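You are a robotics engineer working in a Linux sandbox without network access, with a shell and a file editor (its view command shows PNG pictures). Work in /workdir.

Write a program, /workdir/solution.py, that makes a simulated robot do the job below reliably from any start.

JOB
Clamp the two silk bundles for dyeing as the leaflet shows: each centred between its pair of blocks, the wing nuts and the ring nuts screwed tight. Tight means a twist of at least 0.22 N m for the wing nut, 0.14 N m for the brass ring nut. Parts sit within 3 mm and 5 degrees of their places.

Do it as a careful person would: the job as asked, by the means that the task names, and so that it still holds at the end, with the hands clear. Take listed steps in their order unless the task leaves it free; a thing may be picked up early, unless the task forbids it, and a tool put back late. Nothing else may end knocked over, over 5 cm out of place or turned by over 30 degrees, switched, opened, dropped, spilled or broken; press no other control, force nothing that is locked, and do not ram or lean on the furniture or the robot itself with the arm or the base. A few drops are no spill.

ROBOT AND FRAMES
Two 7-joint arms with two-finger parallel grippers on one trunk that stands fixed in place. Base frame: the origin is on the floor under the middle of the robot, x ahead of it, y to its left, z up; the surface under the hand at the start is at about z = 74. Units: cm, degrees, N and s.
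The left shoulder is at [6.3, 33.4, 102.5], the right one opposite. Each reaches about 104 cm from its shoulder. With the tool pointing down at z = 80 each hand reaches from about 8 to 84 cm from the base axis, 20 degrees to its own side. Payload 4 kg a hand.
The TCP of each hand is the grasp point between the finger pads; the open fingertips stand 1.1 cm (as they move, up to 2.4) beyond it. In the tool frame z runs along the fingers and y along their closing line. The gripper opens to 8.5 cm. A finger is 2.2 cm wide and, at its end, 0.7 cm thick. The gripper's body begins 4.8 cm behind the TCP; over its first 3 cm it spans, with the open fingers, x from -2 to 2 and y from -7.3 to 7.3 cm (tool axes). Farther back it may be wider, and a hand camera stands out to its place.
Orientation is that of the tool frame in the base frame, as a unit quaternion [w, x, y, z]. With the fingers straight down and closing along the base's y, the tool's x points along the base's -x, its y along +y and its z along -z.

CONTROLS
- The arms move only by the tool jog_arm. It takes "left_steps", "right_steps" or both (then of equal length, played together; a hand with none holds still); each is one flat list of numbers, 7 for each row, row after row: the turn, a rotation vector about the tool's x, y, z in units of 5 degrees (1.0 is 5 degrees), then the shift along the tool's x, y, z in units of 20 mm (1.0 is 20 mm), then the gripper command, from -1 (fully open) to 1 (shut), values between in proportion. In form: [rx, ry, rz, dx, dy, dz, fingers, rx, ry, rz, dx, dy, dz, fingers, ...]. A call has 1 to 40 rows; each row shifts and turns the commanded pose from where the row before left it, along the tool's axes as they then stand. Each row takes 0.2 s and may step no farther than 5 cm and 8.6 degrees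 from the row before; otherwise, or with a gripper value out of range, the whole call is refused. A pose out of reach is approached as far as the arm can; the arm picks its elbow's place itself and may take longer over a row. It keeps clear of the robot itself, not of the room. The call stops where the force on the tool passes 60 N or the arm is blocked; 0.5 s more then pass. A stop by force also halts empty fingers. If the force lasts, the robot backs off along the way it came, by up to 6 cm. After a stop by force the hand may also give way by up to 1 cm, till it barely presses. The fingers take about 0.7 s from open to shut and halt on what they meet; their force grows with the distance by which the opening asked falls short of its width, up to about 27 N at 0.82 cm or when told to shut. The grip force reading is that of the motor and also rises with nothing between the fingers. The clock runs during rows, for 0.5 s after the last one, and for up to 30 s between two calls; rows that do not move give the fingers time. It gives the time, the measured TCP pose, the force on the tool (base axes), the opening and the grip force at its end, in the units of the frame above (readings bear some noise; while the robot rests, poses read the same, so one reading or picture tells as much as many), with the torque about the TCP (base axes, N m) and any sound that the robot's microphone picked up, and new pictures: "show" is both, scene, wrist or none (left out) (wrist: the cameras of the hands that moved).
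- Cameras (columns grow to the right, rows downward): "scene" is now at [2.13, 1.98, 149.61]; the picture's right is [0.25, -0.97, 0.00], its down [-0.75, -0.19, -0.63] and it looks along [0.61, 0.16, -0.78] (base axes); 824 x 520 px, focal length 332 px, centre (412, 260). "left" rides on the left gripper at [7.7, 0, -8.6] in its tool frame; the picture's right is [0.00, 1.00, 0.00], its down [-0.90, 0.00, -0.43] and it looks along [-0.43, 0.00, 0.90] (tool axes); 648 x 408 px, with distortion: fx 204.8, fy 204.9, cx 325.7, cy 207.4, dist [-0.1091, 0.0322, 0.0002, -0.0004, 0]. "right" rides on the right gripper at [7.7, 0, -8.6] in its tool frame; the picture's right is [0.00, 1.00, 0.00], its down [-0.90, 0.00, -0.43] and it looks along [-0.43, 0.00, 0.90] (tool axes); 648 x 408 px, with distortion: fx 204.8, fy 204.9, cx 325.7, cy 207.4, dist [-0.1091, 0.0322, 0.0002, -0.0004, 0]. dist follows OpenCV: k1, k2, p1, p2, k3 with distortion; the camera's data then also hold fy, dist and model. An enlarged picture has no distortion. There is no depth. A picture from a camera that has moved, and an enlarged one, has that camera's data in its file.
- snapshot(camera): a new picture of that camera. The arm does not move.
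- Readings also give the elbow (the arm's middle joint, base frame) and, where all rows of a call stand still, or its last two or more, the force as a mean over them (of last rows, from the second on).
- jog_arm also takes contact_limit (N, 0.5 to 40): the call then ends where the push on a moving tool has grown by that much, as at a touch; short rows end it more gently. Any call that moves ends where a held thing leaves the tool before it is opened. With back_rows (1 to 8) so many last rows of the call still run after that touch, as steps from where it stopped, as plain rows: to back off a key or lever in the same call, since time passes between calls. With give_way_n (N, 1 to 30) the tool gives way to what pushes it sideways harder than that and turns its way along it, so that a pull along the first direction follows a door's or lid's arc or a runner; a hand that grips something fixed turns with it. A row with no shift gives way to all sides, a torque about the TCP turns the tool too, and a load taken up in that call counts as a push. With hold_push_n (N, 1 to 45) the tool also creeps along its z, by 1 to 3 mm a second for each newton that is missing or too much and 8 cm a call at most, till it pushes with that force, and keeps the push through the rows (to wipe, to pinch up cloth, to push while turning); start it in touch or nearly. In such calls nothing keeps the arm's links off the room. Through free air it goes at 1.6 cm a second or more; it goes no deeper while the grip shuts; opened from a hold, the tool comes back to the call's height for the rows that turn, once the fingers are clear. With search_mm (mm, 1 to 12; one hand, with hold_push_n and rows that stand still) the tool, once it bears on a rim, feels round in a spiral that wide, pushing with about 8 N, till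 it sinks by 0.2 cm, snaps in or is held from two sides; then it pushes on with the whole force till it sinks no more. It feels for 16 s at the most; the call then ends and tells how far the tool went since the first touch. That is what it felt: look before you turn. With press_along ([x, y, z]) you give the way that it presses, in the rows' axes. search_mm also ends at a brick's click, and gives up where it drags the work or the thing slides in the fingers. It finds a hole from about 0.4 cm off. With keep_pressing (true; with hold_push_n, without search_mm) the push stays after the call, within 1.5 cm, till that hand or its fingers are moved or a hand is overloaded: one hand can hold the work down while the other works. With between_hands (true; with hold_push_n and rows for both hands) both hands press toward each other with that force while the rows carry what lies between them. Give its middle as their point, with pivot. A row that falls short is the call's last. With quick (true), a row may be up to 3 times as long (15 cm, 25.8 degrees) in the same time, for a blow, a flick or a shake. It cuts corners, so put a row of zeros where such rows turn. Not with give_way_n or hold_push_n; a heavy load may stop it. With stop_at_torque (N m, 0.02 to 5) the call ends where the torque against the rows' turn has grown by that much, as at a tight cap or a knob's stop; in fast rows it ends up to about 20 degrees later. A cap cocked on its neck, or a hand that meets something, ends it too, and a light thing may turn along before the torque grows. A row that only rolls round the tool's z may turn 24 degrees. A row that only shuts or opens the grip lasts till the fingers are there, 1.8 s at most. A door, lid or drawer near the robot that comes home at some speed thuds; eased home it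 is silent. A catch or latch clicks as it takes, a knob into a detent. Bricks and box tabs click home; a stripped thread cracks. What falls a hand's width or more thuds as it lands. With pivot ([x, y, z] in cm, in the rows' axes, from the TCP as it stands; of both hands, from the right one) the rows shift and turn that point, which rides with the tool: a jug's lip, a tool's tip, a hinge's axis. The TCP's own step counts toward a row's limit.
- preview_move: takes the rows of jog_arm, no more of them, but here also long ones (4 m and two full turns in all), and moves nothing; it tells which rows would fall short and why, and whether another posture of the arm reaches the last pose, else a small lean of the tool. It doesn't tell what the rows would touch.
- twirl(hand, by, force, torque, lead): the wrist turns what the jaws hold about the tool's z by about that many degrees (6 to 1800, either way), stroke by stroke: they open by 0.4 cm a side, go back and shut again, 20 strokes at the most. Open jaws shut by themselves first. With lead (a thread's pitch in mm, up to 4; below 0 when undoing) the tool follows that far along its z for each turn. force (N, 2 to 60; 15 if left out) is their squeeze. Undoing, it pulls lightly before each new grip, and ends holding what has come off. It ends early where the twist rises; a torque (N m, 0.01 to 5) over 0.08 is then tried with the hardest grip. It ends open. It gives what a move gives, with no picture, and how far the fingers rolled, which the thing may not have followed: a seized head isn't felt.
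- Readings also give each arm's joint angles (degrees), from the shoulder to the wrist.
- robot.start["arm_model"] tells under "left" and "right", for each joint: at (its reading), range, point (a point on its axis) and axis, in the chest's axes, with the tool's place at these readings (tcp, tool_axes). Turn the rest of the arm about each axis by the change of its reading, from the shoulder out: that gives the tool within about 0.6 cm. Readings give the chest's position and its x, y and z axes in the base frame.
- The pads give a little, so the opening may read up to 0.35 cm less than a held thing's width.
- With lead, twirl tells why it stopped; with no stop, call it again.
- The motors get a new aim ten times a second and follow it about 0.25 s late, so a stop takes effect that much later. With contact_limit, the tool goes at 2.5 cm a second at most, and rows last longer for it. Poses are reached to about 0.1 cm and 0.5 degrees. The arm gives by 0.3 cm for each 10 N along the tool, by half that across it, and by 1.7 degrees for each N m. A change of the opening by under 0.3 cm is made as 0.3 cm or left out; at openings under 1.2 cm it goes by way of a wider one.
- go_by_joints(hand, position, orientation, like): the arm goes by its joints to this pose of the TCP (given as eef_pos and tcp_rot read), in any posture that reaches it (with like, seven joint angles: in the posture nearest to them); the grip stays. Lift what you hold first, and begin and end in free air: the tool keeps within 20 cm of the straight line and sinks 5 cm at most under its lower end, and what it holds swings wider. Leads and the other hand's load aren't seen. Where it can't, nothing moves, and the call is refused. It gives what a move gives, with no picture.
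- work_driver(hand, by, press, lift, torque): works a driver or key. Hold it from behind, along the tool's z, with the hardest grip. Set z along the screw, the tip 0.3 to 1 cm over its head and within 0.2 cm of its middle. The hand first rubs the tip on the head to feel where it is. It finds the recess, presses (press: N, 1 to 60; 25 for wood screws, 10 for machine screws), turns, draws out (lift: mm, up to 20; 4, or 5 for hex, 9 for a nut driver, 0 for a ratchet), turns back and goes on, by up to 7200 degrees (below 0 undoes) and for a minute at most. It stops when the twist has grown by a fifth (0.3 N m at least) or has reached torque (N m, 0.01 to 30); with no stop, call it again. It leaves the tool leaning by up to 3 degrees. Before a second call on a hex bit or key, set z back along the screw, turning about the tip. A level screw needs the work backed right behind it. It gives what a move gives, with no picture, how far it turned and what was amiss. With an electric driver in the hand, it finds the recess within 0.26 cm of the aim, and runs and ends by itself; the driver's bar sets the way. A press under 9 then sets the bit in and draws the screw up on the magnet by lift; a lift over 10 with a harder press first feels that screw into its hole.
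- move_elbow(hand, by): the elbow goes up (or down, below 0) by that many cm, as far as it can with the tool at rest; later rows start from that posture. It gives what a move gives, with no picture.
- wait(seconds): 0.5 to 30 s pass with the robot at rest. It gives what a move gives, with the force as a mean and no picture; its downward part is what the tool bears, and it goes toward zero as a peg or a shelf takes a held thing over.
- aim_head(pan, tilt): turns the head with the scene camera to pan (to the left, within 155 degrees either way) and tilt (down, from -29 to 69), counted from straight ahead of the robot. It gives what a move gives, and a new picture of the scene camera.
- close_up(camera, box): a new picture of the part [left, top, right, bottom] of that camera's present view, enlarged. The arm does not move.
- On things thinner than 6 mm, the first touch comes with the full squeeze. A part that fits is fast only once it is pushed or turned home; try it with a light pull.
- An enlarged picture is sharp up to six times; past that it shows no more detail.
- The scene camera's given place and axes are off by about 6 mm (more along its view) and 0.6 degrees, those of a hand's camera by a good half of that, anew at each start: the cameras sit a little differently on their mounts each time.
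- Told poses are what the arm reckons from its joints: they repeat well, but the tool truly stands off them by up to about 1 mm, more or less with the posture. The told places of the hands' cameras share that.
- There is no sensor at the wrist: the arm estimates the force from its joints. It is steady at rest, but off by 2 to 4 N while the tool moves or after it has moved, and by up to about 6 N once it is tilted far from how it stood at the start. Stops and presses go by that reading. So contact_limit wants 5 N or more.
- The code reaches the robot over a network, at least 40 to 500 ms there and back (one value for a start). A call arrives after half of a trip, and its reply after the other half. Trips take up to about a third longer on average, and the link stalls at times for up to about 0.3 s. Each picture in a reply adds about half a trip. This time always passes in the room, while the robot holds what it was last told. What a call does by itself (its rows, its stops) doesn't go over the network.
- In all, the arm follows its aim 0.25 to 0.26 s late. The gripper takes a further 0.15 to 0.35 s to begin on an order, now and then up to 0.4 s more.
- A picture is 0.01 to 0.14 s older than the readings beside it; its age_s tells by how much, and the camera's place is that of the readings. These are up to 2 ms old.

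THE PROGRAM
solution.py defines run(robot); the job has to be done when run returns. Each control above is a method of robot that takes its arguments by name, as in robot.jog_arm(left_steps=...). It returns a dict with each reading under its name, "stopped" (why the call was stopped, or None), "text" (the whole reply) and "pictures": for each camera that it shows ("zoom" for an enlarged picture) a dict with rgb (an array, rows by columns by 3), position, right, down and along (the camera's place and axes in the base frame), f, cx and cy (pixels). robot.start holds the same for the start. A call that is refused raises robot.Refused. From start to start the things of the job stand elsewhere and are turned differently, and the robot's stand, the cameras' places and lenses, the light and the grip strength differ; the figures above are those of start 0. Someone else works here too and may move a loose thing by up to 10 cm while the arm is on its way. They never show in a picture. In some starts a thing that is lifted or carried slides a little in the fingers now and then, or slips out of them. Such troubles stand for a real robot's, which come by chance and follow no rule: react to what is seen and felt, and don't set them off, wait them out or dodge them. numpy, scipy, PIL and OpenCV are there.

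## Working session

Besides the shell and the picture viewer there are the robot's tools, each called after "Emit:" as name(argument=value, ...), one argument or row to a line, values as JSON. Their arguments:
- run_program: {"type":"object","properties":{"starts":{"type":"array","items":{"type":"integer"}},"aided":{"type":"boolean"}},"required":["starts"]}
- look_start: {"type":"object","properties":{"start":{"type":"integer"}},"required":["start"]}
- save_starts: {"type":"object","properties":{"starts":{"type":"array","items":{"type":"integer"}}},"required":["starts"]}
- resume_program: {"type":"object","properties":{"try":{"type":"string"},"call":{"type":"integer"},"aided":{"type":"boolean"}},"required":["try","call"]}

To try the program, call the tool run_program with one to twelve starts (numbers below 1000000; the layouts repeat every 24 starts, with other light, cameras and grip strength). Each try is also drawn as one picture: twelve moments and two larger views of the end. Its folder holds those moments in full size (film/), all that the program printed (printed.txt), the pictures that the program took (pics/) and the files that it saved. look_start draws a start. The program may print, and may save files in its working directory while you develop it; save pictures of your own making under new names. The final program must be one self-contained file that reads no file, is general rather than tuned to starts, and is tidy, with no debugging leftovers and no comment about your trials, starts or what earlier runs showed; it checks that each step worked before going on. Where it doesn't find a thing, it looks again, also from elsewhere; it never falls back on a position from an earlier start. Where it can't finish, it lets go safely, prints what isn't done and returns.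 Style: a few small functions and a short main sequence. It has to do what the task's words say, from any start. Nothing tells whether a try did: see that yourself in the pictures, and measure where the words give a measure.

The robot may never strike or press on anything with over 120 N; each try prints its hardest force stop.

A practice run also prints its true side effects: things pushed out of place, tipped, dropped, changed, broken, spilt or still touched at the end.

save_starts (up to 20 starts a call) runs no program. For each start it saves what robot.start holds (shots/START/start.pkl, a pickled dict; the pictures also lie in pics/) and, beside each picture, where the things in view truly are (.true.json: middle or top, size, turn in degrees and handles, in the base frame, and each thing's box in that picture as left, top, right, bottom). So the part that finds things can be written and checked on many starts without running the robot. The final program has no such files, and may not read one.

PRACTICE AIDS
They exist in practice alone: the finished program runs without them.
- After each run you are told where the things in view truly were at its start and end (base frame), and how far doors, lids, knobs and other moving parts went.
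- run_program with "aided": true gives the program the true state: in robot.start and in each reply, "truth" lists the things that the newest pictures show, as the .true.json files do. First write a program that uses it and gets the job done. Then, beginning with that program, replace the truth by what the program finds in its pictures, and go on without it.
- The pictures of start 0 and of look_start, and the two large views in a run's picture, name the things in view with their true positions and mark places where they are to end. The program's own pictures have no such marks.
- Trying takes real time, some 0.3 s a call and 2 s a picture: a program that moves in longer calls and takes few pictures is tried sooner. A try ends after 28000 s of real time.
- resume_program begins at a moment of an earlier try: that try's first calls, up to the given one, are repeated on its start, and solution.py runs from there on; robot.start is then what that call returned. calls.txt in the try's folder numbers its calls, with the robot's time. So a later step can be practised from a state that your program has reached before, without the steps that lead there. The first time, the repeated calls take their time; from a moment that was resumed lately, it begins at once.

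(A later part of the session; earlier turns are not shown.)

View /tmp/m.png

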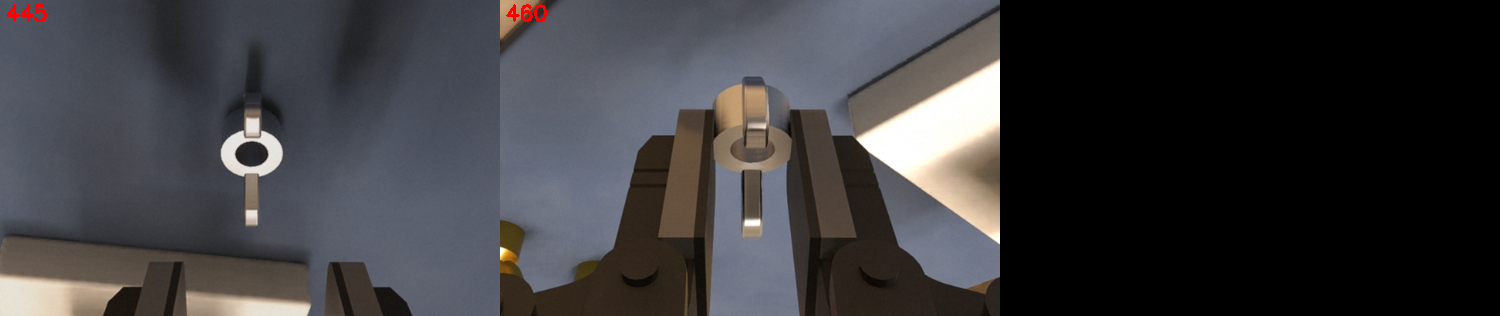

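```bash
cd /workdir; md5sum solution.py; wc -l dev/p*.py; cat dev/p8*.py dev/p9*.py
```

```text
ecab6c16f454d73a19d10a3a499891f2  solution.py
  243 dev/p1_geometry.py
  185 dev/p2_vision.py
  113 dev/p3_search.py
  180 dev/p4_arm.py
  224 dev/p5_bench.py
  170 dev/p6_plan.py
  191 dev/p7_carry.py
  191 dev/p8_nuts.py
  169 dev/p9_job.py
    4 dev/peek.py
 1670 total


# ---------------------------------------------------------------- screwing the nuts

WIDE = 5.4    # an opening at which the fingers can turn round either nut


def screw(bench, arm, nut, angle, **options):
    """Turns the hand clockwise about the nut in its fingers, sinking with the thread."""
    start = arm.pose
    axis = shift(*apply(start, (inv(start) @ bench.base.pose @ nut.pose)[:3, 3] * [1, 0, 1]))
    arm.follow([axis @ shift(z=-PITCH * a / 360) @ turn(z=-a) @ inv(axis) @ start
                for a in np.linspace(0, angle, int(angle / 8) + 3)[1:]], **options)
    nut.pose = nut.pose @ shift(z=-PITCH * angle / 360) @ turn(z=heading(arm.pose) - heading(start))
    nut.screwed += angle


def stroke_left(arm):
    return arm.roll(arm.pose) - arm.rolls[0] - 25


def height(bench, index):
    """How far a nut stands over its seat."""
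    return (bench.fitted[index].pose - LEAFLET[index][1])[2, 3]


def touch(arm, tool):
    """Lowers the hand toward a pose till it bears lightly; how high it then stands."""
    arm.move(shift(z=0.6 + (tool - arm.pose)[2, 3]) @ arm.pose, step=0.4)
    arm.settle(shift(z=0.6) @ tool)
    arm.jog([np.eye(4)] * 8, hold_push_n=6)
    return arm.pose[2, 3]


def feel_for_rod(bench, move):
    """Sets the held ring nut beside its aim, then at and round it, till the rod's tip enters its blind hole."""
    arm, place = move.arm, inv(bench.base.pose) @ move.goal
    for side in 1, -1, 1:
        tool = approach(bench, move, place)
        rim = touch(arm, tool @ shift(y=0.35 * side))
        if any(0.08 < rim - touch(arm, tool @ sidestep) < 0.35 for sidestep in SIDESTEPS):
            return place
    raise Trouble("the ring nut does not go onto its rod")


def start_nut(bench, move):
    """Sets the held nut on its rod and gives it its first turn, with a light push."""
    arm, kind = move.arm, move.part.kind
    nut = Part(kind, (feel_for_rod if kind is RING_NUT else bring)(bench, move))
    bench.fitted.append(nut)
    arm.held = None
    screw(bench, arm, nut, max(stroke_left(arm), 10.0), hold_push_n=6)


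def nut_grasp(bench, arm, nut):
    """The tool pose on a nut from which the longest stroke can be made."""
    grasp = next(grasps(nut.kind.grips[0], (0,)))[1]
    tools = [bench.base.pose @ nut.pose @ spin @ grasp for spin in nut.kind.spins]
    return min(tools, key=lambda tool: (arm.rolls[1] + 10 - arm.roll(tool)) % 360)


def regrip(bench, arm, index):
    """Opens, turns back, measures the nut on its rod and grips it again."""
    nut = bench.fitted[index]
    arm.open(WIDE)
    arm.move(shift(z=0.3) @ nut_grasp(bench, arm, nut), step=1.0)
    view = arm.look(bench.stack[index].corners, 1.5)
    bench.measure_base(arm, 0.5, [view])
    seen = bench.measure(arm, bench.stack[index], [0.002, 0.15, 0.3, 0, 0, 10], [view], range(-15, 46, 15))
    if seen is None:
        if nut.screwed < 270:
            bench.fitted.remove(nut)
        raise Trouble(f"the {nut.kind.name} is not to be seen on its rod")
    seen = inv(bench.base.pose) @ seen
    nut.pose = shift(nut.pose[0, 3], 0, seen[2, 3]) @ turn(z=heading(seen))
    arm.settle(nut_grasp(bench, arm, nut))
    arm.shut()
    if abs(arm.width - nut.kind.grips[0].width) > 0.3:
        raise Trouble(f"the fingers have not closed on the {nut.kind.name}")


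def go_to_nut(bench, index):
    """Brings the nearer hand over a nut, unless it is there already."""
    nut = bench.fitted[index]
    there = [arm for arm in bench.arms if gap(arm.pose, nut_grasp(bench, arm, nut)) < 1]
    if there:
        return there[0]
    arm = min(bench.arms, key=lambda arm: norm(arm.span(nut_grasp(bench, arm, nut))))
    arm.open(WIDE)
    bench.travel(arm, arm.within_reach(shift(z=3.5) @ nut_grasp(bench, arm, nut)))
    bench.measure_base(arm, 1.0)
    return arm


def run_down(bench, index):
    """Screws a nut down, half a turn at a time, till by eye or by the count of turns it is near its seat."""
    arm, nut = go_to_nut(bench, index), bench.fitted[index]
    while min(height(bench, index), nut.kind.let_go - PITCH * nut.screwed / 360) > 0.13:
        regrip(bench, arm, index)
        push = {"hold_push_n": 6} if height(bench, index) > nut.kind.let_go - 0.08 else {}
        screw(bench, arm, nut, stroke_left(arm), **push)
    arm.open(WIDE)


def steadying_pose(bench, arm, nut):
    """Where on the base shut fingers can bear on the plate's margin, clear of the hand that turns the nut."""
    relief, options = bench.relief(), []
    own_side = np.sign(apply(inv(bench.base.pose), arm.shoulder)[0])
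    spots = [(6 * own_side, 4.1, 0), (0, 4.35, 5), (-6 * own_side, 4.1, 12)]
    for (x, y, cost), side, roll, lean in itertools.product(spots, (-1, 1), range(-40, 41, 10), (48, 55, 62)):
        point = apply(bench.base.pose, [x, y * side, PLATE])
        tool = pointing_down(point, bearing(point - arm.shoulder) + roll, lean) @ shift(1.1, 0, -fingertip(0))
        skin = apply(inv(nut.pose) @ tool, gripper_skin(0.0, 0.0, 0.0))
        room = (norm(skin[:, :2], axis=1) - np.interp(skin[:, 2], [0, 4, 8, 10], [4, 7.3, 7.3, 10])).min()
        cost += strain(arm, tool @ shift(z=-1.2), relief, 0.0, 0.0, 0.0) / 2 + (roll / 20) ** 2
        cost += 2 * max(0.0, 4 - room) + max(0.0, 40 - norm(arm.span(tool))) / 3
        options.append((cost if room > 1 else np.inf, inv(bench.base.pose) @ tool))
    cost, tool = cheapest(options)
    if cost == np.inf:
        raise Trouble("there is no room to steady the base")
    return tool


@contextlib.contextmanager
def steadied(bench, arm, nut):
    """Holds the base down with one hand, so that it does not turn with the nut."""
    on_base = steadying_pose(bench, arm, nut)
    tool = bench.base.pose @ on_base
    back = -unit(tool[:2, 2])
    far, near = pointing_down(tool[:3, 3] + [*13 * back, 10], bearing(-back), 30), shift(*2 * back, 3) @ tool
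    arm.shut()
    try:
        arm.move(far, near, step=1.5)
        bench.measure_base(arm, 1.0)
        tool = bench.base.pose @ on_base
        arm.move(shift(z=1) @ tool, step=1.0)
        arm.feel_to(shift(z=-0.2) @ tool, 0.15)
        arm.jog([np.eye(4)] * 4, hold_push_n=16, keep_pressing=True,
                press_along=([*0.3 * back, -1] @ tool[:3, :3]).tolist())
        if gap(arm.pose, tool) > 0.8:
            raise Trouble("the steadying hand does not bear on the plate")
        yield
    finally:
        arm.move(shift(z=1.5) @ arm.pose, near, far, step=1.5)
        bench.park(arm)


def twist_home(bench, arm, nut):
    """One stroke in small steps; tells whether the nut has stood firm against its full twist.

    The twist reading is rough, so the hand goes on till the reading stays well over the twist asked
    for, or till the seated nut begins to pry the fingers apart.
    """
    twists = [arm.twist]
    while stroke_left(arm) > 0:
        screw(bench, arm, nut, 10)
        twists.append(arm.twist)
        if arm.width > nut.kind.grips[0].width + 0.15 or min(twists[-2:]) - min(twists) > 0.9:
            return arm.twist - min(twists) > nut.kind.tight
    return False


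def tighten(bench, index, lowest=-np.inf):
    """Screws a nut on, with the base steadied, till it is tight or down to a height; tells whether it is tight."""
    arm, nut = go_to_nut(bench, index), bench.fitted[index]
    with steadied(bench, bench.other(arm), bench.stack[index]):
        try:
            for _ in range(14):
                regrip(bench, arm, index)
                tight = twist_home(bench, arm, nut)
                if tight or height(bench, index) < lowest:
                    break
            else:
                raise Trouble(f"the {nut.kind.name} does not come tight")
        finally:
            arm.open(WIDE)
    arm.move(bench.aloft(arm, arm.pose), step=1.5)
    if tight and height(bench, index) > 0.4:
        raise Trouble(f"the {nut.kind.name} sticks above its seat")
    return tight


def tighten_evenly(bench, index, other):
    """Tightens the two wing nuts by turns, so that the top bar stays level, till both stand firm."""
    was_tight = False
    for _ in range(10):
        tight = tighten(bench, index, height(bench, other) - 0.06)
        if tight and was_tight:
            return
        index, other, was_tight = other, index, tight
    raise Trouble("the wing nuts do not come tight")


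# ---------------------------------------------------------------- the job

def get_ready(bench):
    """Brings the arms to rest with their elbows up, calibrates the hand cameras and finds everything."""
    for arm in bench.arms:
        arm.go_by_joints(arm.rest)
        arm.parked = True
    for arm in bench.arms:
        if not arm.calibrate():
            arm.move(shift(y=-0.5 * arm.rest[1, 3]) @ arm.rest)
            if not arm.calibrate():
                raise Trouble(f"the {arm.side} camera does not see its fingers")
    bench.find_base()
    bench.take_stock()
    for kind in bench.missing():
        bench.find(kind, bench.base.centre)


def clear_the_way(bench):
    """Moves to a free spot any washer or nut that the finished stack would shut in."""
    tower = [Part(kind, bench.base.pose @ place) for kind, place in LEAFLET if kind not in HARDWARE]
    for part in [part for part in bench.loose if part.kind in HARDWARE]:
        for _ in range(4):
            later = bench.relief(part, tower)
            spots = list(itertools.islice(free_spots(bench, part.kind, later), 30))
            if plan_move(bench, part, part.pose, False, later)[0] < np.inf:
                break
            goal = min(spots, key=lambda pose: plan_move(bench, Part(part.kind, pose), pose, False, later)[0])
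            cost, move = plan_move(bench, part, goal, False, bench.relief(part))
            if cost < np.inf and take(bench, move):
                set_down(bench, move.arm, move.goal)
                break


def goal_for(bench, kind):
    """Where the next part of a kind is to be let go."""
    place = next(place for wanted, place in LEAFLET[len(bench.fitted):] if wanted is kind)
    return bench.base.pose @ shift(z=kind.let_go) @ place


def assemble(bench, count):
    """Puts the leaflet's parts on the base, in order, till there are so many."""
    for _ in range(8 * count):
        if len(bench.fitted) >= count:
            return
        kind = LEAFLET[len(bench.fitted)][0]
        parts = [part for part in bench.loose if part.kind is kind]
        if not parts:
            raise Trouble(f"no {kind.name} is to be seen")
        move = plan(bench, parts, goal_for(bench, kind))
        if not take(bench, move):
            continue
        if not move.final:
            set_down(bench, move.arm, move.goal)
        elif kind in NUTS:
            start_nut(bench, move)
        else:
            lay(bench, move)
    raise Trouble("the stack does not grow")


def put_on_nut(bench, index):
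    assemble(bench, index + 1)
    run_down(bench, index)


def free_hand(bench, arm):
    if arm.held:
        set_aside(bench, arm)
    else:
        arm.open(max(arm.width, 2.6) + 0.8)
    arm.move(bench.aloft(arm, arm.pose), step=1.5)
    bench.park(arm)


def look_at_base(bench):
    """Measures the base anew from three sides, or finds it again; the arm and its views."""
    arm, views = bench.survey(bench.base.centre, 12)
    try:
        for slack in 2.0, 0.5:
            bench.measure_base(arm, slack, views[:2])
    except Trouble:
        bench.find_base()
        raise
    return arm, views


def top_sits(bench):
    """Whether the block or bundle on top of the stack, if there is one, is still in its place."""
    if not bench.fitted or bench.fitted[-1].kind in ON_RODS:
        return True
    arm, views = look_at_base(bench)
    seen = measure_laid(bench, arm, bench.stack[-1], views)
    return seen is not None and sits(seen, bench.stack[-1].pose, 0.16)


def on_its_rod(bench, part):
    """Whether the part that is due next has dropped onto its rod."""
    kind, place = LEAFLET[len(bench.fitted)]
    error = inv(bench.base.pose @ place) @ part.pose
    return (part.kind is kind and kind in ON_RODS and tilt(error) < 8 and norm(error[:2, 3]) < 0.5
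            and abs(error[2, 3]) < 0.5 + kind.let_go * (kind in NUTS))


def clear_strays(bench, near):
    """Finds the missing parts, and moves those that lie on something or have fallen over to free spots."""
    for _ in range(8):
        for kind in bench.missing():
            bench.find(kind, near)
        stray = max(filter(bench.astray, bench.loose), key=lambda part: part.centre[2], default=None)
        if stray is None:
            return
        if on_its_rod(bench, stray):
            place = LEAFLET[len(bench.fitted)][1]
            bench.fitted.append(Part(stray.kind, levelled(inv(bench.base.pose) @ stray.pose)))
            bench.fitted[-1].pose[:2, 3] = place[:2, 3]
            bench.loose.remove(stray)
            continue
        move = plan(bench, [stray], goal_for(bench, stray.kind))
        if take(bench, move):
            set_down(bench, move.arm, move.goal)
            near = move.goal[:3, 3]
    raise Trouble("a part will not lie flat")


def recover(bench):
    """After a trouble: empties the hands, finds what has been lost, clears it away and checks the clamp."""
    busy = [arm for arm in bench.arms if not arm.parked]
    near = busy[0].pose[:3, 3] if busy else bench.base.centre
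    for arm in busy:
        free_hand(bench, arm)
    look_at_base(bench)
    clear_strays(bench, near)
    while not top_sits(bench):
        bench.fitted.pop()
        clear_strays(bench, bench.base.centre)


PATIENCE = 6    # the job is given up when the same trouble has come so many times
STEPS = [("finding the parts", get_ready), ("freeing shut-in parts", clear_the_way),
         ("stacking blocks, bundles, bars and washers", assemble, 10),
         ("putting on the first wing nut", put_on_nut, 10), ("putting on the second wing nut", put_on_nut, 11),
         ("tightening the wing nuts", tighten_evenly, 11, 10),
         ("putting on the first ring nut", put_on_nut, 12), ("tightening the first ring nut", tighten, 12),
         ("putting on the second ring nut", put_on_nut, 13), ("tightening the second ring nut", tighten, 13)]


def run(robot):
    bench, steps, troubles, upset = Bench(robot), list(STEPS), Counter(), False
    failures = Trouble, robot.Refused, ValueError, IndexError, cv2.error
    while steps and max(troubles.values(), default=0) < PATIENCE:
        _, action, *arguments = steps[0]
        try:
            if upset and action is not get_ready:
                recover(bench)
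            action(bench, *arguments)
            steps, upset = steps[1:], False
        except failures as trouble:
            print("Trouble:", trouble)
            troubles[str(trouble).split(":")[0]] += 1
            upset = True
    for arm in bench.arms:
        with contextlib.suppress(*failures):
            if bench.base and not arm.parked:
                free_hand(bench, arm)
            bench.park(arm)
    print("Not done: " + "; ".join(step[0] for step in steps) if steps else "The clamp is built and tight.")
```

```bash
cd /workdir; cat dev/p1*.py dev/p7*.py
```

```text
"""Builds the silk dyeing clamp of the leaflet with two arms.

The head camera finds the parts; the hand cameras, calibrated on their own fingers, measure each
part before it is gripped, while it is held and after it is laid down. Lengths are in cm, angles in
degrees and poses are 4 x 4 matrices. A part's frame is at the middle of its underside, x lengthwise.
"""
import contextlib
import copy
import itertools
from collections import Counter
from dataclasses import dataclass, replace
from functools import cached_property, lru_cache

import cv2
import numpy as np
from numpy.linalg import inv, norm
from scipy.ndimage import maximum_filter
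from scipy.spatial.transform import Rotation


# ---------------------------------------------------------------- geometry

def shift(x=0.0, y=0.0, z=0.0):
    pose = np.eye(4)
    pose[:3, 3] = x, y, z
    return pose


def turn(x=0.0, y=0.0, z=0.0):
    pose = np.eye(4)
    pose[:3, :3] = Rotation.from_rotvec([x, y, z], degrees=True).as_matrix()
    return pose


def apply(pose, points):
    return np.asarray(points, float) @ pose[:3, :3].T + pose[:3, 3]


def unit(vectors):
    return vectors / (norm(vectors, axis=-1, keepdims=True) + 1e-12)


def wrap(angle, period=360):
    return (angle + period / 2) % period - period / 2


def bearing(vector):
    return np.degrees(np.arctan2(vector[1], vector[0]))


def heading(pose):
    return bearing(pose[:3, 0])


def tilt(pose):
    return np.degrees(np.arccos(np.clip(pose[2, 2], -1, 1)))


def levelled(pose):
    return shift(*pose[:3, 3]) @ turn(z=heading(pose))


def gap(one, other):
    return norm(one[:3, 3] - other[:3, 3])


def rotation_of(pose):
    return Rotation.from_matrix(pose[:3, :3]).as_rotvec(degrees=True)


def pointing_down(position, yaw, lean=0.0):
    """Tool pose with the camera's side toward yaw; lean swings the fingertips to that side."""
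    return shift(*position) @ turn(z=yaw) @ turn(x=180) @ turn(y=lean)


# ---------------------------------------------------------------- shapes of the parts

class Shape:
    """A surface made of lofts, each a stack of closed rings of points, and its edges."""

    def __init__(self, *lofts, marks=()):
        edges, triangles = [], []
        for rings in lofts:
            after = np.roll(rings, -1, axis=1)
            normals = unit(np.cross(after[1:] - rings[:-1], rings[1:] - after[:-1]))
            padded = np.concatenate([normals[:1], normals, normals[-1:]])
            edges.append(np.stack([rings, after, padded[:-1], padded[1:]], 2).reshape(-1, 4, 3))
            edges.append(np.stack([rings[:-1], rings[1:], normals, np.roll(normals, 1, 1)], 2).reshape(-1, 4, 3))
            for corner in after[:-1], rings[1:]:
                triangles.append(np.stack([rings[:-1], corner, after[1:]], 2).reshape(-1, 3, 3))
        for ring in marks:
            edges.append(np.stack([ring, np.roll(ring, -1, 0), 0 * ring + [0, 0, 1], 0 * ring], 1))
        edges = np.concatenate(edges)
        self.edges = edges[norm(edges[:, 1] - edges[:, 0], axis=1) > 1e-6]
        self.sharp = (self.edges[:, 2] * self.edges[:, 3]).sum(1) < 0.8
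        self.triangles = np.concatenate(triangles)
        self.corners = self.edges[:, 0]
        self.height, self.radius = self.corners[:, 2].max(), norm(self.corners[:, :2], axis=1).max()

    def outline(self, eye, spacing):
        """Points and directions along the creases and silhouettes that face an eye."""
        facing = ((eye - self.edges[:, :1]) * self.edges[:, 2:]).sum(2) > 0
        return sample_edges(self.edges[(facing[:, 0] != facing[:, 1]) | (self.sharp & facing.any(1))], spacing)


def sample_edges(edges, spacing):
    spans = edges[:, 1] - edges[:, 0]
    ends = np.cumsum(norm(spans, axis=1))
    along = np.arange(spacing / 2, ends.max(initial=0), spacing)
    index = np.searchsorted(ends, along)
    directions = unit(spans[index])
    return edges[index, 1] - directions * (ends[index] - along)[:, None], directions


def hidden(eye, points, triangles):
    """Which points lie behind one of the triangles as seen from the eye."""
    rays, (a, b, c) = points - eye, (triangles - eye).transpose(1, 0, 2)
    volume = (a * np.cross(b, c)).sum(1)
    weights = [rays @ (np.cross(p, q) * np.sign(volume)[:, None]).T for p, q in ((a, b), (b, c), (c, a))]
    beyond = sum(weights) * (1 - 0.15 / norm(rays, axis=1))[:, None] > np.abs(volume) + 1e-6
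    return (beyond & (weights[0] > 0) & (weights[1] > 0) & (weights[2] > 0)).any(1)


def lathe(*profile, sides=24):
    angles = np.arange(sides) * 2 * np.pi / sides
    return np.array([np.c_[r * np.cos(angles), r * np.sin(angles), np.full(sides, z)] for r, z in profile])


def prism(polygon, low, high):
    polygon = np.array(polygon, float)
    middle = 0 * polygon + polygon.mean(0)
    layers = (middle, low), (polygon, low), (polygon, high), (middle, high)
    return np.array([np.c_[ring, np.full(len(ring), z)] for ring, z in layers])


def slab(length, width, height):
    return prism(np.array([(-1, -1), (1, -1), (1, 1), (-1, 1)]) * [length / 2, width / 2], 0, height)


def circle(radius, z, x=0.0):
    return lathe((radius, z))[0] + [x, 0, 0]


def disc(radius, height, sides=24):
    return lathe((0, 0), (radius, 0), (radius, height), (0, height), sides=sides)


def fingertip(opening):
    """How far the fingertips stand beyond the TCP."""
    return np.sqrt(5.715 ** 2 - (opening / 2 - 0.6) ** 2) - 3.315


def finger_pads(opening):
    """Both pads in the tool's frame, each a layer of rubber on a plate with round corners."""
    arc = [(0.6 + 0.5 * np.sin(a), 0.5 - 0.5 * np.cos(a)) for a in np.linspace(0, np.pi / 2, 6)]
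    outline = arc + [(1.1, 3.75), (-1.1, 3.75)] + [(-x, y) for x, y in arc[::-1]]
    pad = shift(y=opening / 2 + 0.025, z=fingertip(opening)) @ turn(x=-90)
    return Shape(*[apply(turn(z=side) @ pad, prism(outline, *layer))
                   for side in (0, 180) for layer in ((0, 0.15), (0.15, 0.66))])


@dataclass(eq=False)
class Kind:
    name: str
    shape: Shape
    tint: complex            # saturation and hue, as length and angle
    clarity: float           # share of its edges that a picture usually shows
    period: int              # turn after which it looks the same; 0 for round things
    grips: tuple = ()        # the first is the proper one
    let_go: float = 0.2      # height over its place at which it is first let go
    tight: float = 0.0       # the least twist for a nut, N m

    @property
    def spins(self):
        return [turn(z=angle) for angle in range(0, 360, self.period or 15)]


@dataclass(eq=False)
class Grip:
    width: float             # between the fingers
    tips: float              # height of the fingertips over the part's underside
    offsets: tuple = (0,)    # places along the part where it may be taken
    leans: tuple = (0, 5, -5, 10, -10, 14, 18, -18, 24, 32)
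    yaw: float = 0.0         # 0 closes across the part, 90 along it
    corner: float = 0.5      # how far toward the pads' lower corners a leaning hand holds it


@dataclass(eq=False)
class Part:
    kind: Kind
    pose: np.ndarray
    screwed: float = 0.0     # how far a nut has been turned on its rod

    @property
    def corners(self):
        return apply(self.pose, self.kind.shape.corners)

    @property
    def centre(self):
        return apply(self.pose, [0, 0, self.kind.shape.height / 2])

    @property
    def triangles(self):
        return apply(self.pose, self.kind.shape.triangles)


MAT, MAT_THICKNESS, RAIL = np.array([16.0, 34.0]), 0.87, 0.8    # half depth and width; the washers lie on rails
CARD = (18, -21, -1), (18, 21, -1), (24, 21, 26), (24, -21, 26)    # the leaflet, in the mat's frame
ROD_X, ROD_TOP, PLATE, PITCH = 7.55, 15.65, 1.8, 0.125
ROD = lathe((0.38, PLATE), (0.38, ROD_TOP - 0.1), (0.3, ROD_TOP), (0, ROD_TOP), sides=16)
WING = apply(turn(x=90), prism([(0.61, 0.11), (1.02, 0.11), (2.01, 1.18), (1.94, 1.8), (1.27, 1.83),
                                (1.08, 1.73), (0.61, 1.05)], -0.19, 0.19))
COLLAR = lathe((0, 0), (0.96, 0), (0.96, 1.11), (0.58, 1.41), (0, 1.41))
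EYE = apply(shift(z=2.55) @ turn(x=90),
            lathe(*[(1.21 + 0.36 * np.cos(a), 0.36 * np.sin(a)) for a in np.linspace(0.3, 0.3 + 2 * np.pi, 13)]))
BUNDLE, SQUASH = Shape(slab(7.87, 5.7, 1.8)), 0.91    # a grip narrows the silk

BASE = Kind("clamp base", Shape(slab(20, 10, PLATE), ROD + [ROD_X, 0, 0], ROD - [ROD_X, 0, 0],
                                marks=[circle(2.65, PLATE), circle(2.86, PLATE)]), 0.03 + 0.03j, 0.45, 180)
RED = Kind("red block", Shape(disc(2.6, 1.0, 48)), 0.77 + 0.07j, 0.6, 0, (Grip(5.2, 0.25),))
YELLOW = Kind("yellow block", Shape(slab(4.6, 4.6, 1.0)), 0.56 + 0.57j, 0.6, 90, (Grip(4.6, 0.25),))
CREAM = Kind("cream bundle", BUNDLE, 0.16 + 0.15j, 0.55, 180,
             (Grip(5.4, 0.6, (0, 1, -1, 1.8, 2.5)), Grip(7.6, 0.6, yaw=90)))
PINK = Kind("pink bundle", BUNDLE, 0.3 + 0.01j, 0.52, 180, CREAM.grips)
BAR = Kind("clamp bar", Shape(slab(19, 5, 1.2), marks=[circle(0.5, 1.2, x) for x in (-ROD_X, ROD_X)]),
           0.34 + 0.23j, 0.55, 180, (Grip(5.0, 0.25, (0, 1, -1, 2, -2)),))
WASHER = Kind("washer", Shape(disc(1.215, 0.3), marks=[circle(0.445, 0.3)]), 0j, 0.33, 0,
              (Grip(2.4, -0.35), Grip(2.4, -0.12, corner=0.8)), 0.5)
WING_NUT = Kind("wing nut", Shape(disc(0.81, 1.03), WING, apply(turn(z=180), WING), marks=[circle(0.43, 1.03)]),
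                0j, 0.26, 180, (Grip(1.6, 0.3), Grip(4.0, 0.5, yaw=90)), 0.7, 0.22)
RING_NUT = Kind("ring nut", Shape(COLLAR, EYE), 0.55 + 0.5j, 0.47, 180,
                (Grip(0.7, 1.8), Grip(3.1, 1.8, yaw=90)), 0.7, 0.14)
WASHER_RAIL = Kind("rail", Shape(slab(5.4, 0.6, RAIL)), 0j, 0.0, 180)
BOARD = Kind("mat", Shape(slab(*2 * MAT, MAT_THICKNESS) - [0, 0, MAT_THICKNESS]), 0j, 0.0, 180)
NUTS = WING_NUT, RING_NUT
HARDWARE = WASHER, *NUTS
ON_RODS = BAR, *HARDWARE

# The leaflet's order, with each part's place on the base.
LEAFLET = [(kind, shift(z=z)) for kind, z in ((RED, 1.8), (CREAM, 2.8), (RED, 4.6), (BAR, 5.6),
                                              (YELLOW, 6.8), (PINK, 7.8), (YELLOW, 9.55), (BAR, 10.55))]
LEAFLET += [(kind, shift(x, 0, z)) for kind, z in ((WASHER, 11.76), (WING_NUT, 12.06), (RING_NUT, 14.73))
            for x in (-ROD_X, ROD_X)]


# ---------------------------------------------------------------- taking and laying parts

HOVER = shift(z=4.5)
SIDESTEPS = [shift(x, y) for x, y in ((0, 0), (0.12, 0), (-0.12, 0), (0, 0.12), (0, -0.12), (0.24, 0), (-0.24, 0))]


def close_on(move):
    arm, kind = move.arm, move.part.kind
    arm.shut()
    if arm.width < 0.25 or move.grip in kind.grips and abs(arm.width - move.grip.width) > 0.45:
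        raise Trouble(f"the fingers have not closed on the {kind.name}")
    arm.held = Part(kind, inv(move.grasp))


def take(bench, move):
    """Grips a part and lifts it. Returns False, without touching it, if a close look calls for a new plan."""
    arm, part = move.arm, move.part
    arm.open(move.grip.width + PLAY)
    bench.travel(arm, arm.within_reach(HOVER @ part.pose @ move.grasp))
    usual = move.grip in part.kind.grips
    spread = [1.5, 1.5, 0.8, 4, 4, 15] if usual else [0.4, 0.4, 0.03, 3, 3, 3]
    expected, seen = part.pose, bench.measure(arm, part, spread)
    bench.loose.remove(part)
    if seen is None:
        raise Trouble(f"the {part.kind.name} is not where it was")
    part.pose = seen if tilt(seen) > 3 else levelled(seen)
    if usual and (gap(part.pose, expected) > 0.6 or norm(rotation_of(inv(expected) @ part.pose)) > 6):
        bench.loose.append(part)
        return False
    tool = part.pose @ move.grasp
    tips = apply(tool, [(x, 0, fingertip(move.grip.width)) for x in (-1, 1)])[:, 2].min()
    arm.settle(shift(z=min(part.corners[:, 2].max() - tips + 0.5, 3.0)) @ tool)
    if not arm.feel_to(tool, 0.3):
        raise Trouble(f"the fingers meet something beside the {part.kind.name}")
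    arm.settle(tool)
    close_on(move)
    bench.finds.clear()
    arm.move(arm.within_reach(HOVER @ tool), step=1.0)
    return True


def measure_held(bench, arm, view):
    """Brings the pose of the held part up to date; a slide is believed only if it fits clearly better.

    Silk is narrowed by the grip, and a slight droop of it is left out of account.
    """
    part, tool, silk = arm.held, arm.pose, arm.held.kind.shape is BUNDLE
    pads = shift(*apply(tool, [0, 0, fingertip(arm.width) - 0.5])) @ turn(z=heading(tool))
    guess = tool @ np.diag([1, SQUASH if silk else 1, 1, 1]) @ part.pose
    spreads = ([0.4, 0.15, 0.25 * (part.kind in HARDWARE), 0, 0, 2], [0.8, 0.15, 0.8, 2, 0 if silk else 10, 2],
               [2.5, 0.3, 2, 5, 45, 5])
    fits = [Fit([view], part.kind.shape, guess, spread, pads, [bench.base.triangles]) for spread in spreads]
    doubts = 1, 1.2, 1.8 if silk and tilt(inv(guess) @ fits[2].pose) < 6 else 1.3
    fit = fits[np.argmax([fit.support / doubt for fit, doubt in zip(fits, doubts)])]
    if fit.support < 0.5 * part.kind.clarity:
        raise Trouble(f"the {part.kind.name} cannot be made out between the fingers")
    part.pose = inv(tool) @ fit.pose @ inv(guess) @ tool @ part.pose
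    view.cover.append(apply(tool, part.triangles))


def release(arm):
    arm.open(arm.width + PLAY)
    arm.move(arm.within_reach(shift(z=2.5) @ arm.pose), step=1.0)


def set_down(bench, arm, goal):
    """Puts the held part on a free spot of the mat. One that is let go aslant has to be looked for again."""
    part = arm.held
    bench.travel(arm, arm.within_reach(HOVER @ goal @ inv(part.pose)))
    with contextlib.suppress(Trouble):
        measure_held(bench, arm, arm.look(apply(arm.pose, part.corners), 1.5))
    arm.feel_to(shift(z=0.8) @ goal @ inv(part.pose), 0.5)
    arm.feel_to(shift(z=-0.1) @ goal @ inv(part.pose), 0.15)
    if tilt(goal) < 3:
        bench.loose.append(Part(part.kind, shift(z=bench.mat[2, 3] - goal[2, 3]) @ goal))
    release(arm)
    bench.park(arm)


def aim(bench, move, place, slack, views=()):
    """Measures the grip and the base anew; the tool pose that puts the held part at its place on the base."""
    arm, part, small = move.arm, move.arm.held, move.part.kind in HARDWARE
    rod_tip = apply(bench.base.pose, [[place[0, 3], 0, ROD_TOP]])
    view = arm.look(np.r_[apply(arm.pose, part.corners), rod_tip[:int(small)]], 1.2)
    measure_held(bench, arm, view)
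    bench.measure_base(arm, slack, [view] if small else views)
    tool = bench.base.pose @ place @ inv(part.pose)
    skin = gripper_skin(move.grip.width, move.grip.width, -0.1)
    if not bench.relief().clears(shift(z=0.1) @ tool, skin) or part.kind in NUTS and tilt(tool) < 175:
        raise Trouble(f"the {part.kind.name} has slid too far in the fingers")
    return tool


def approach(bench, move, place):
    """Carries the held part over its place, checking base and grip by eye; the tool pose that puts it there."""
    arm, kind = move.arm, move.part.kind
    tool, views = bench.base.pose @ place @ move.grasp, []
    if kind is BAR:
        bench.travel(arm, bench.over_rods(arm, tool @ shift(y=-6), 2.5))
        views.append(bench.base_view(arm, 1.0))
    aside = shift(-1.5 * (kind in HARDWARE), 6 * (kind is BAR))
    bench.travel(arm, bench.over_rods(arm, tool @ aside, 2.5))
    tool = aim(bench, move, place, 1.0, views)
    arm.move(bench.over_rods(arm, tool, 2.0 if kind in ON_RODS else 1.0))
    if kind in ON_RODS:
        return tool
    if not arm.feel_to(shift(z=2) @ tool, 0.5):
        raise Trouble("the hand meets something over the stack")
    return aim(bench, move, place, 0.4)


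def bring(bench, move):
    """Carries the held part down to its place in the clamp. If it catches on a rod's tip, it is aimed anew."""
    arm, kind, place = move.arm, move.part.kind, inv(bench.base.pose) @ move.goal
    rise = ROD_TOP + 0.5 - place[2, 3] if kind in ON_RODS else 0.6
    for sidestep in SIDESTEPS if kind in ON_RODS else SIDESTEPS[:1]:
        tool, up = approach(bench, move, place) @ sidestep, bench.base.pose[:3, 2]
        arm.settle(shift(*rise * up) @ tool)
        if arm.feel_to(shift(*max(0.0, rise - 1.5) * up) @ tool, 0.15) and arm.feel_to(tool, 0.4):
            if kind not in ON_RODS:
                arm.settle(tool)
            return place
    raise Trouble(f"the {kind.name} does not go down to its place")


def look_down(bench, arm):
    """Brings the hand's camera straight over the stack."""
    tool = bench.over_rods(arm, arm.pose, 1.0)
    arm.move(tool, arm.within_reach(shift(*(bench.base.pose - tool @ MOUNT)[:2, 3]) @ tool), step=2.0)


def nudge(bench, move, seen, goal):
    """Grips a part on the stack once more and holds it over its goal, short by what the eye may have erred."""
    arm, short = move.arm, 0.06 * unit((seen - goal)[:2, 3])
    bench.travel(arm, shift(z=2.5) @ seen @ move.grasp)
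    arm.settle(seen @ move.grasp)
    close_on(move)
    arm.move(shift(z=0.5) @ arm.pose)
    arm.settle(shift(*short, move.part.kind.let_go) @ goal @ move.grasp)


def measure_laid(bench, arm, part, views=()):
    """The pose of a part near its place in the clamp, or None. The ring printed under the first one is left out."""
    views = views or [arm.look(part.corners, 1.6)]
    if (part.pose - bench.base.pose)[2, 3] < PLATE + 0.5:
        views = [view.without_greys() for view in views]
    seen = bench.measure(arm, part, [0.8, 0.8, 0.15 if part.kind in ON_RODS else 0.8, 0, 0, 8], views)
    if seen is not None and abs((part.pose - seen)[2, 3]) < 0.65:
        return shift(z=(part.pose - seen)[2, 3]) @ seen


def sits(seen, goal, tolerance):
    error = inv(goal) @ seen
    return norm(error[:2, 3]) < tolerance and abs(heading(error)) < 2.5


def lay(bench, move):
    """Lays the held part in the clamp, checks by eye where it sits and shifts it if it is off."""
    arm, kind = move.arm, move.part.kind
    place, on_rod = shift(z=-kind.let_go) @ bring(bench, move), kind in ON_RODS
    for tolerance in 0.13 if kind.shape is BUNDLE else 0.11, 0.13, 0.16, 0.2:
        tool = shift(z=-kind.let_go) @ arm.pose
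        release(arm)
        if not on_rod:
            look_down(bench, arm)
        bench.measure_base(arm, 0.4)
        goal = bench.base.pose @ place
        seen = measure_laid(bench, arm, Part(kind, goal))
        if seen is None:
            raise Trouble(f"the {kind.name} is not to be seen at its place")
        if sits(seen, goal, tolerance + 0.25 * on_rod):
            bench.fitted.append(Part(kind, place))
            return
        if on_rod:
            break
        as_before = shift(z=(seen @ move.grasp - tool)[2, 3]) @ inv(seen) @ tool
        same = gap(as_before, move.grasp) < 0.35
        nudge(bench, replace(move, grasp=as_before) if same else move, seen, goal)
    raise Trouble(f"the {kind.name} lies off its place")


def set_aside(bench, arm):
    """Puts down whatever the hand holds, wherever there is room: flat if that can be done, else as it hangs."""
    part, relief = Part(arm.held.kind, arm.pose @ arm.held.pose), bench.relief()
    goals = [resting(part, pose @ spin, slant) for pose in itertools.islice(free_spots(bench, part.kind, relief), 40)
             for spin in part.kind.spins for slant in (0, tilt(part.pose))]
    costs = [strain(arm, shift(z=0.4) @ goal @ inv(arm.held.pose), relief, round(arm.width, 1)) + tilt(goal) ** 0.5
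             for goal in goals]
    set_down(bench, arm, goals[np.argmin(costs)])
```

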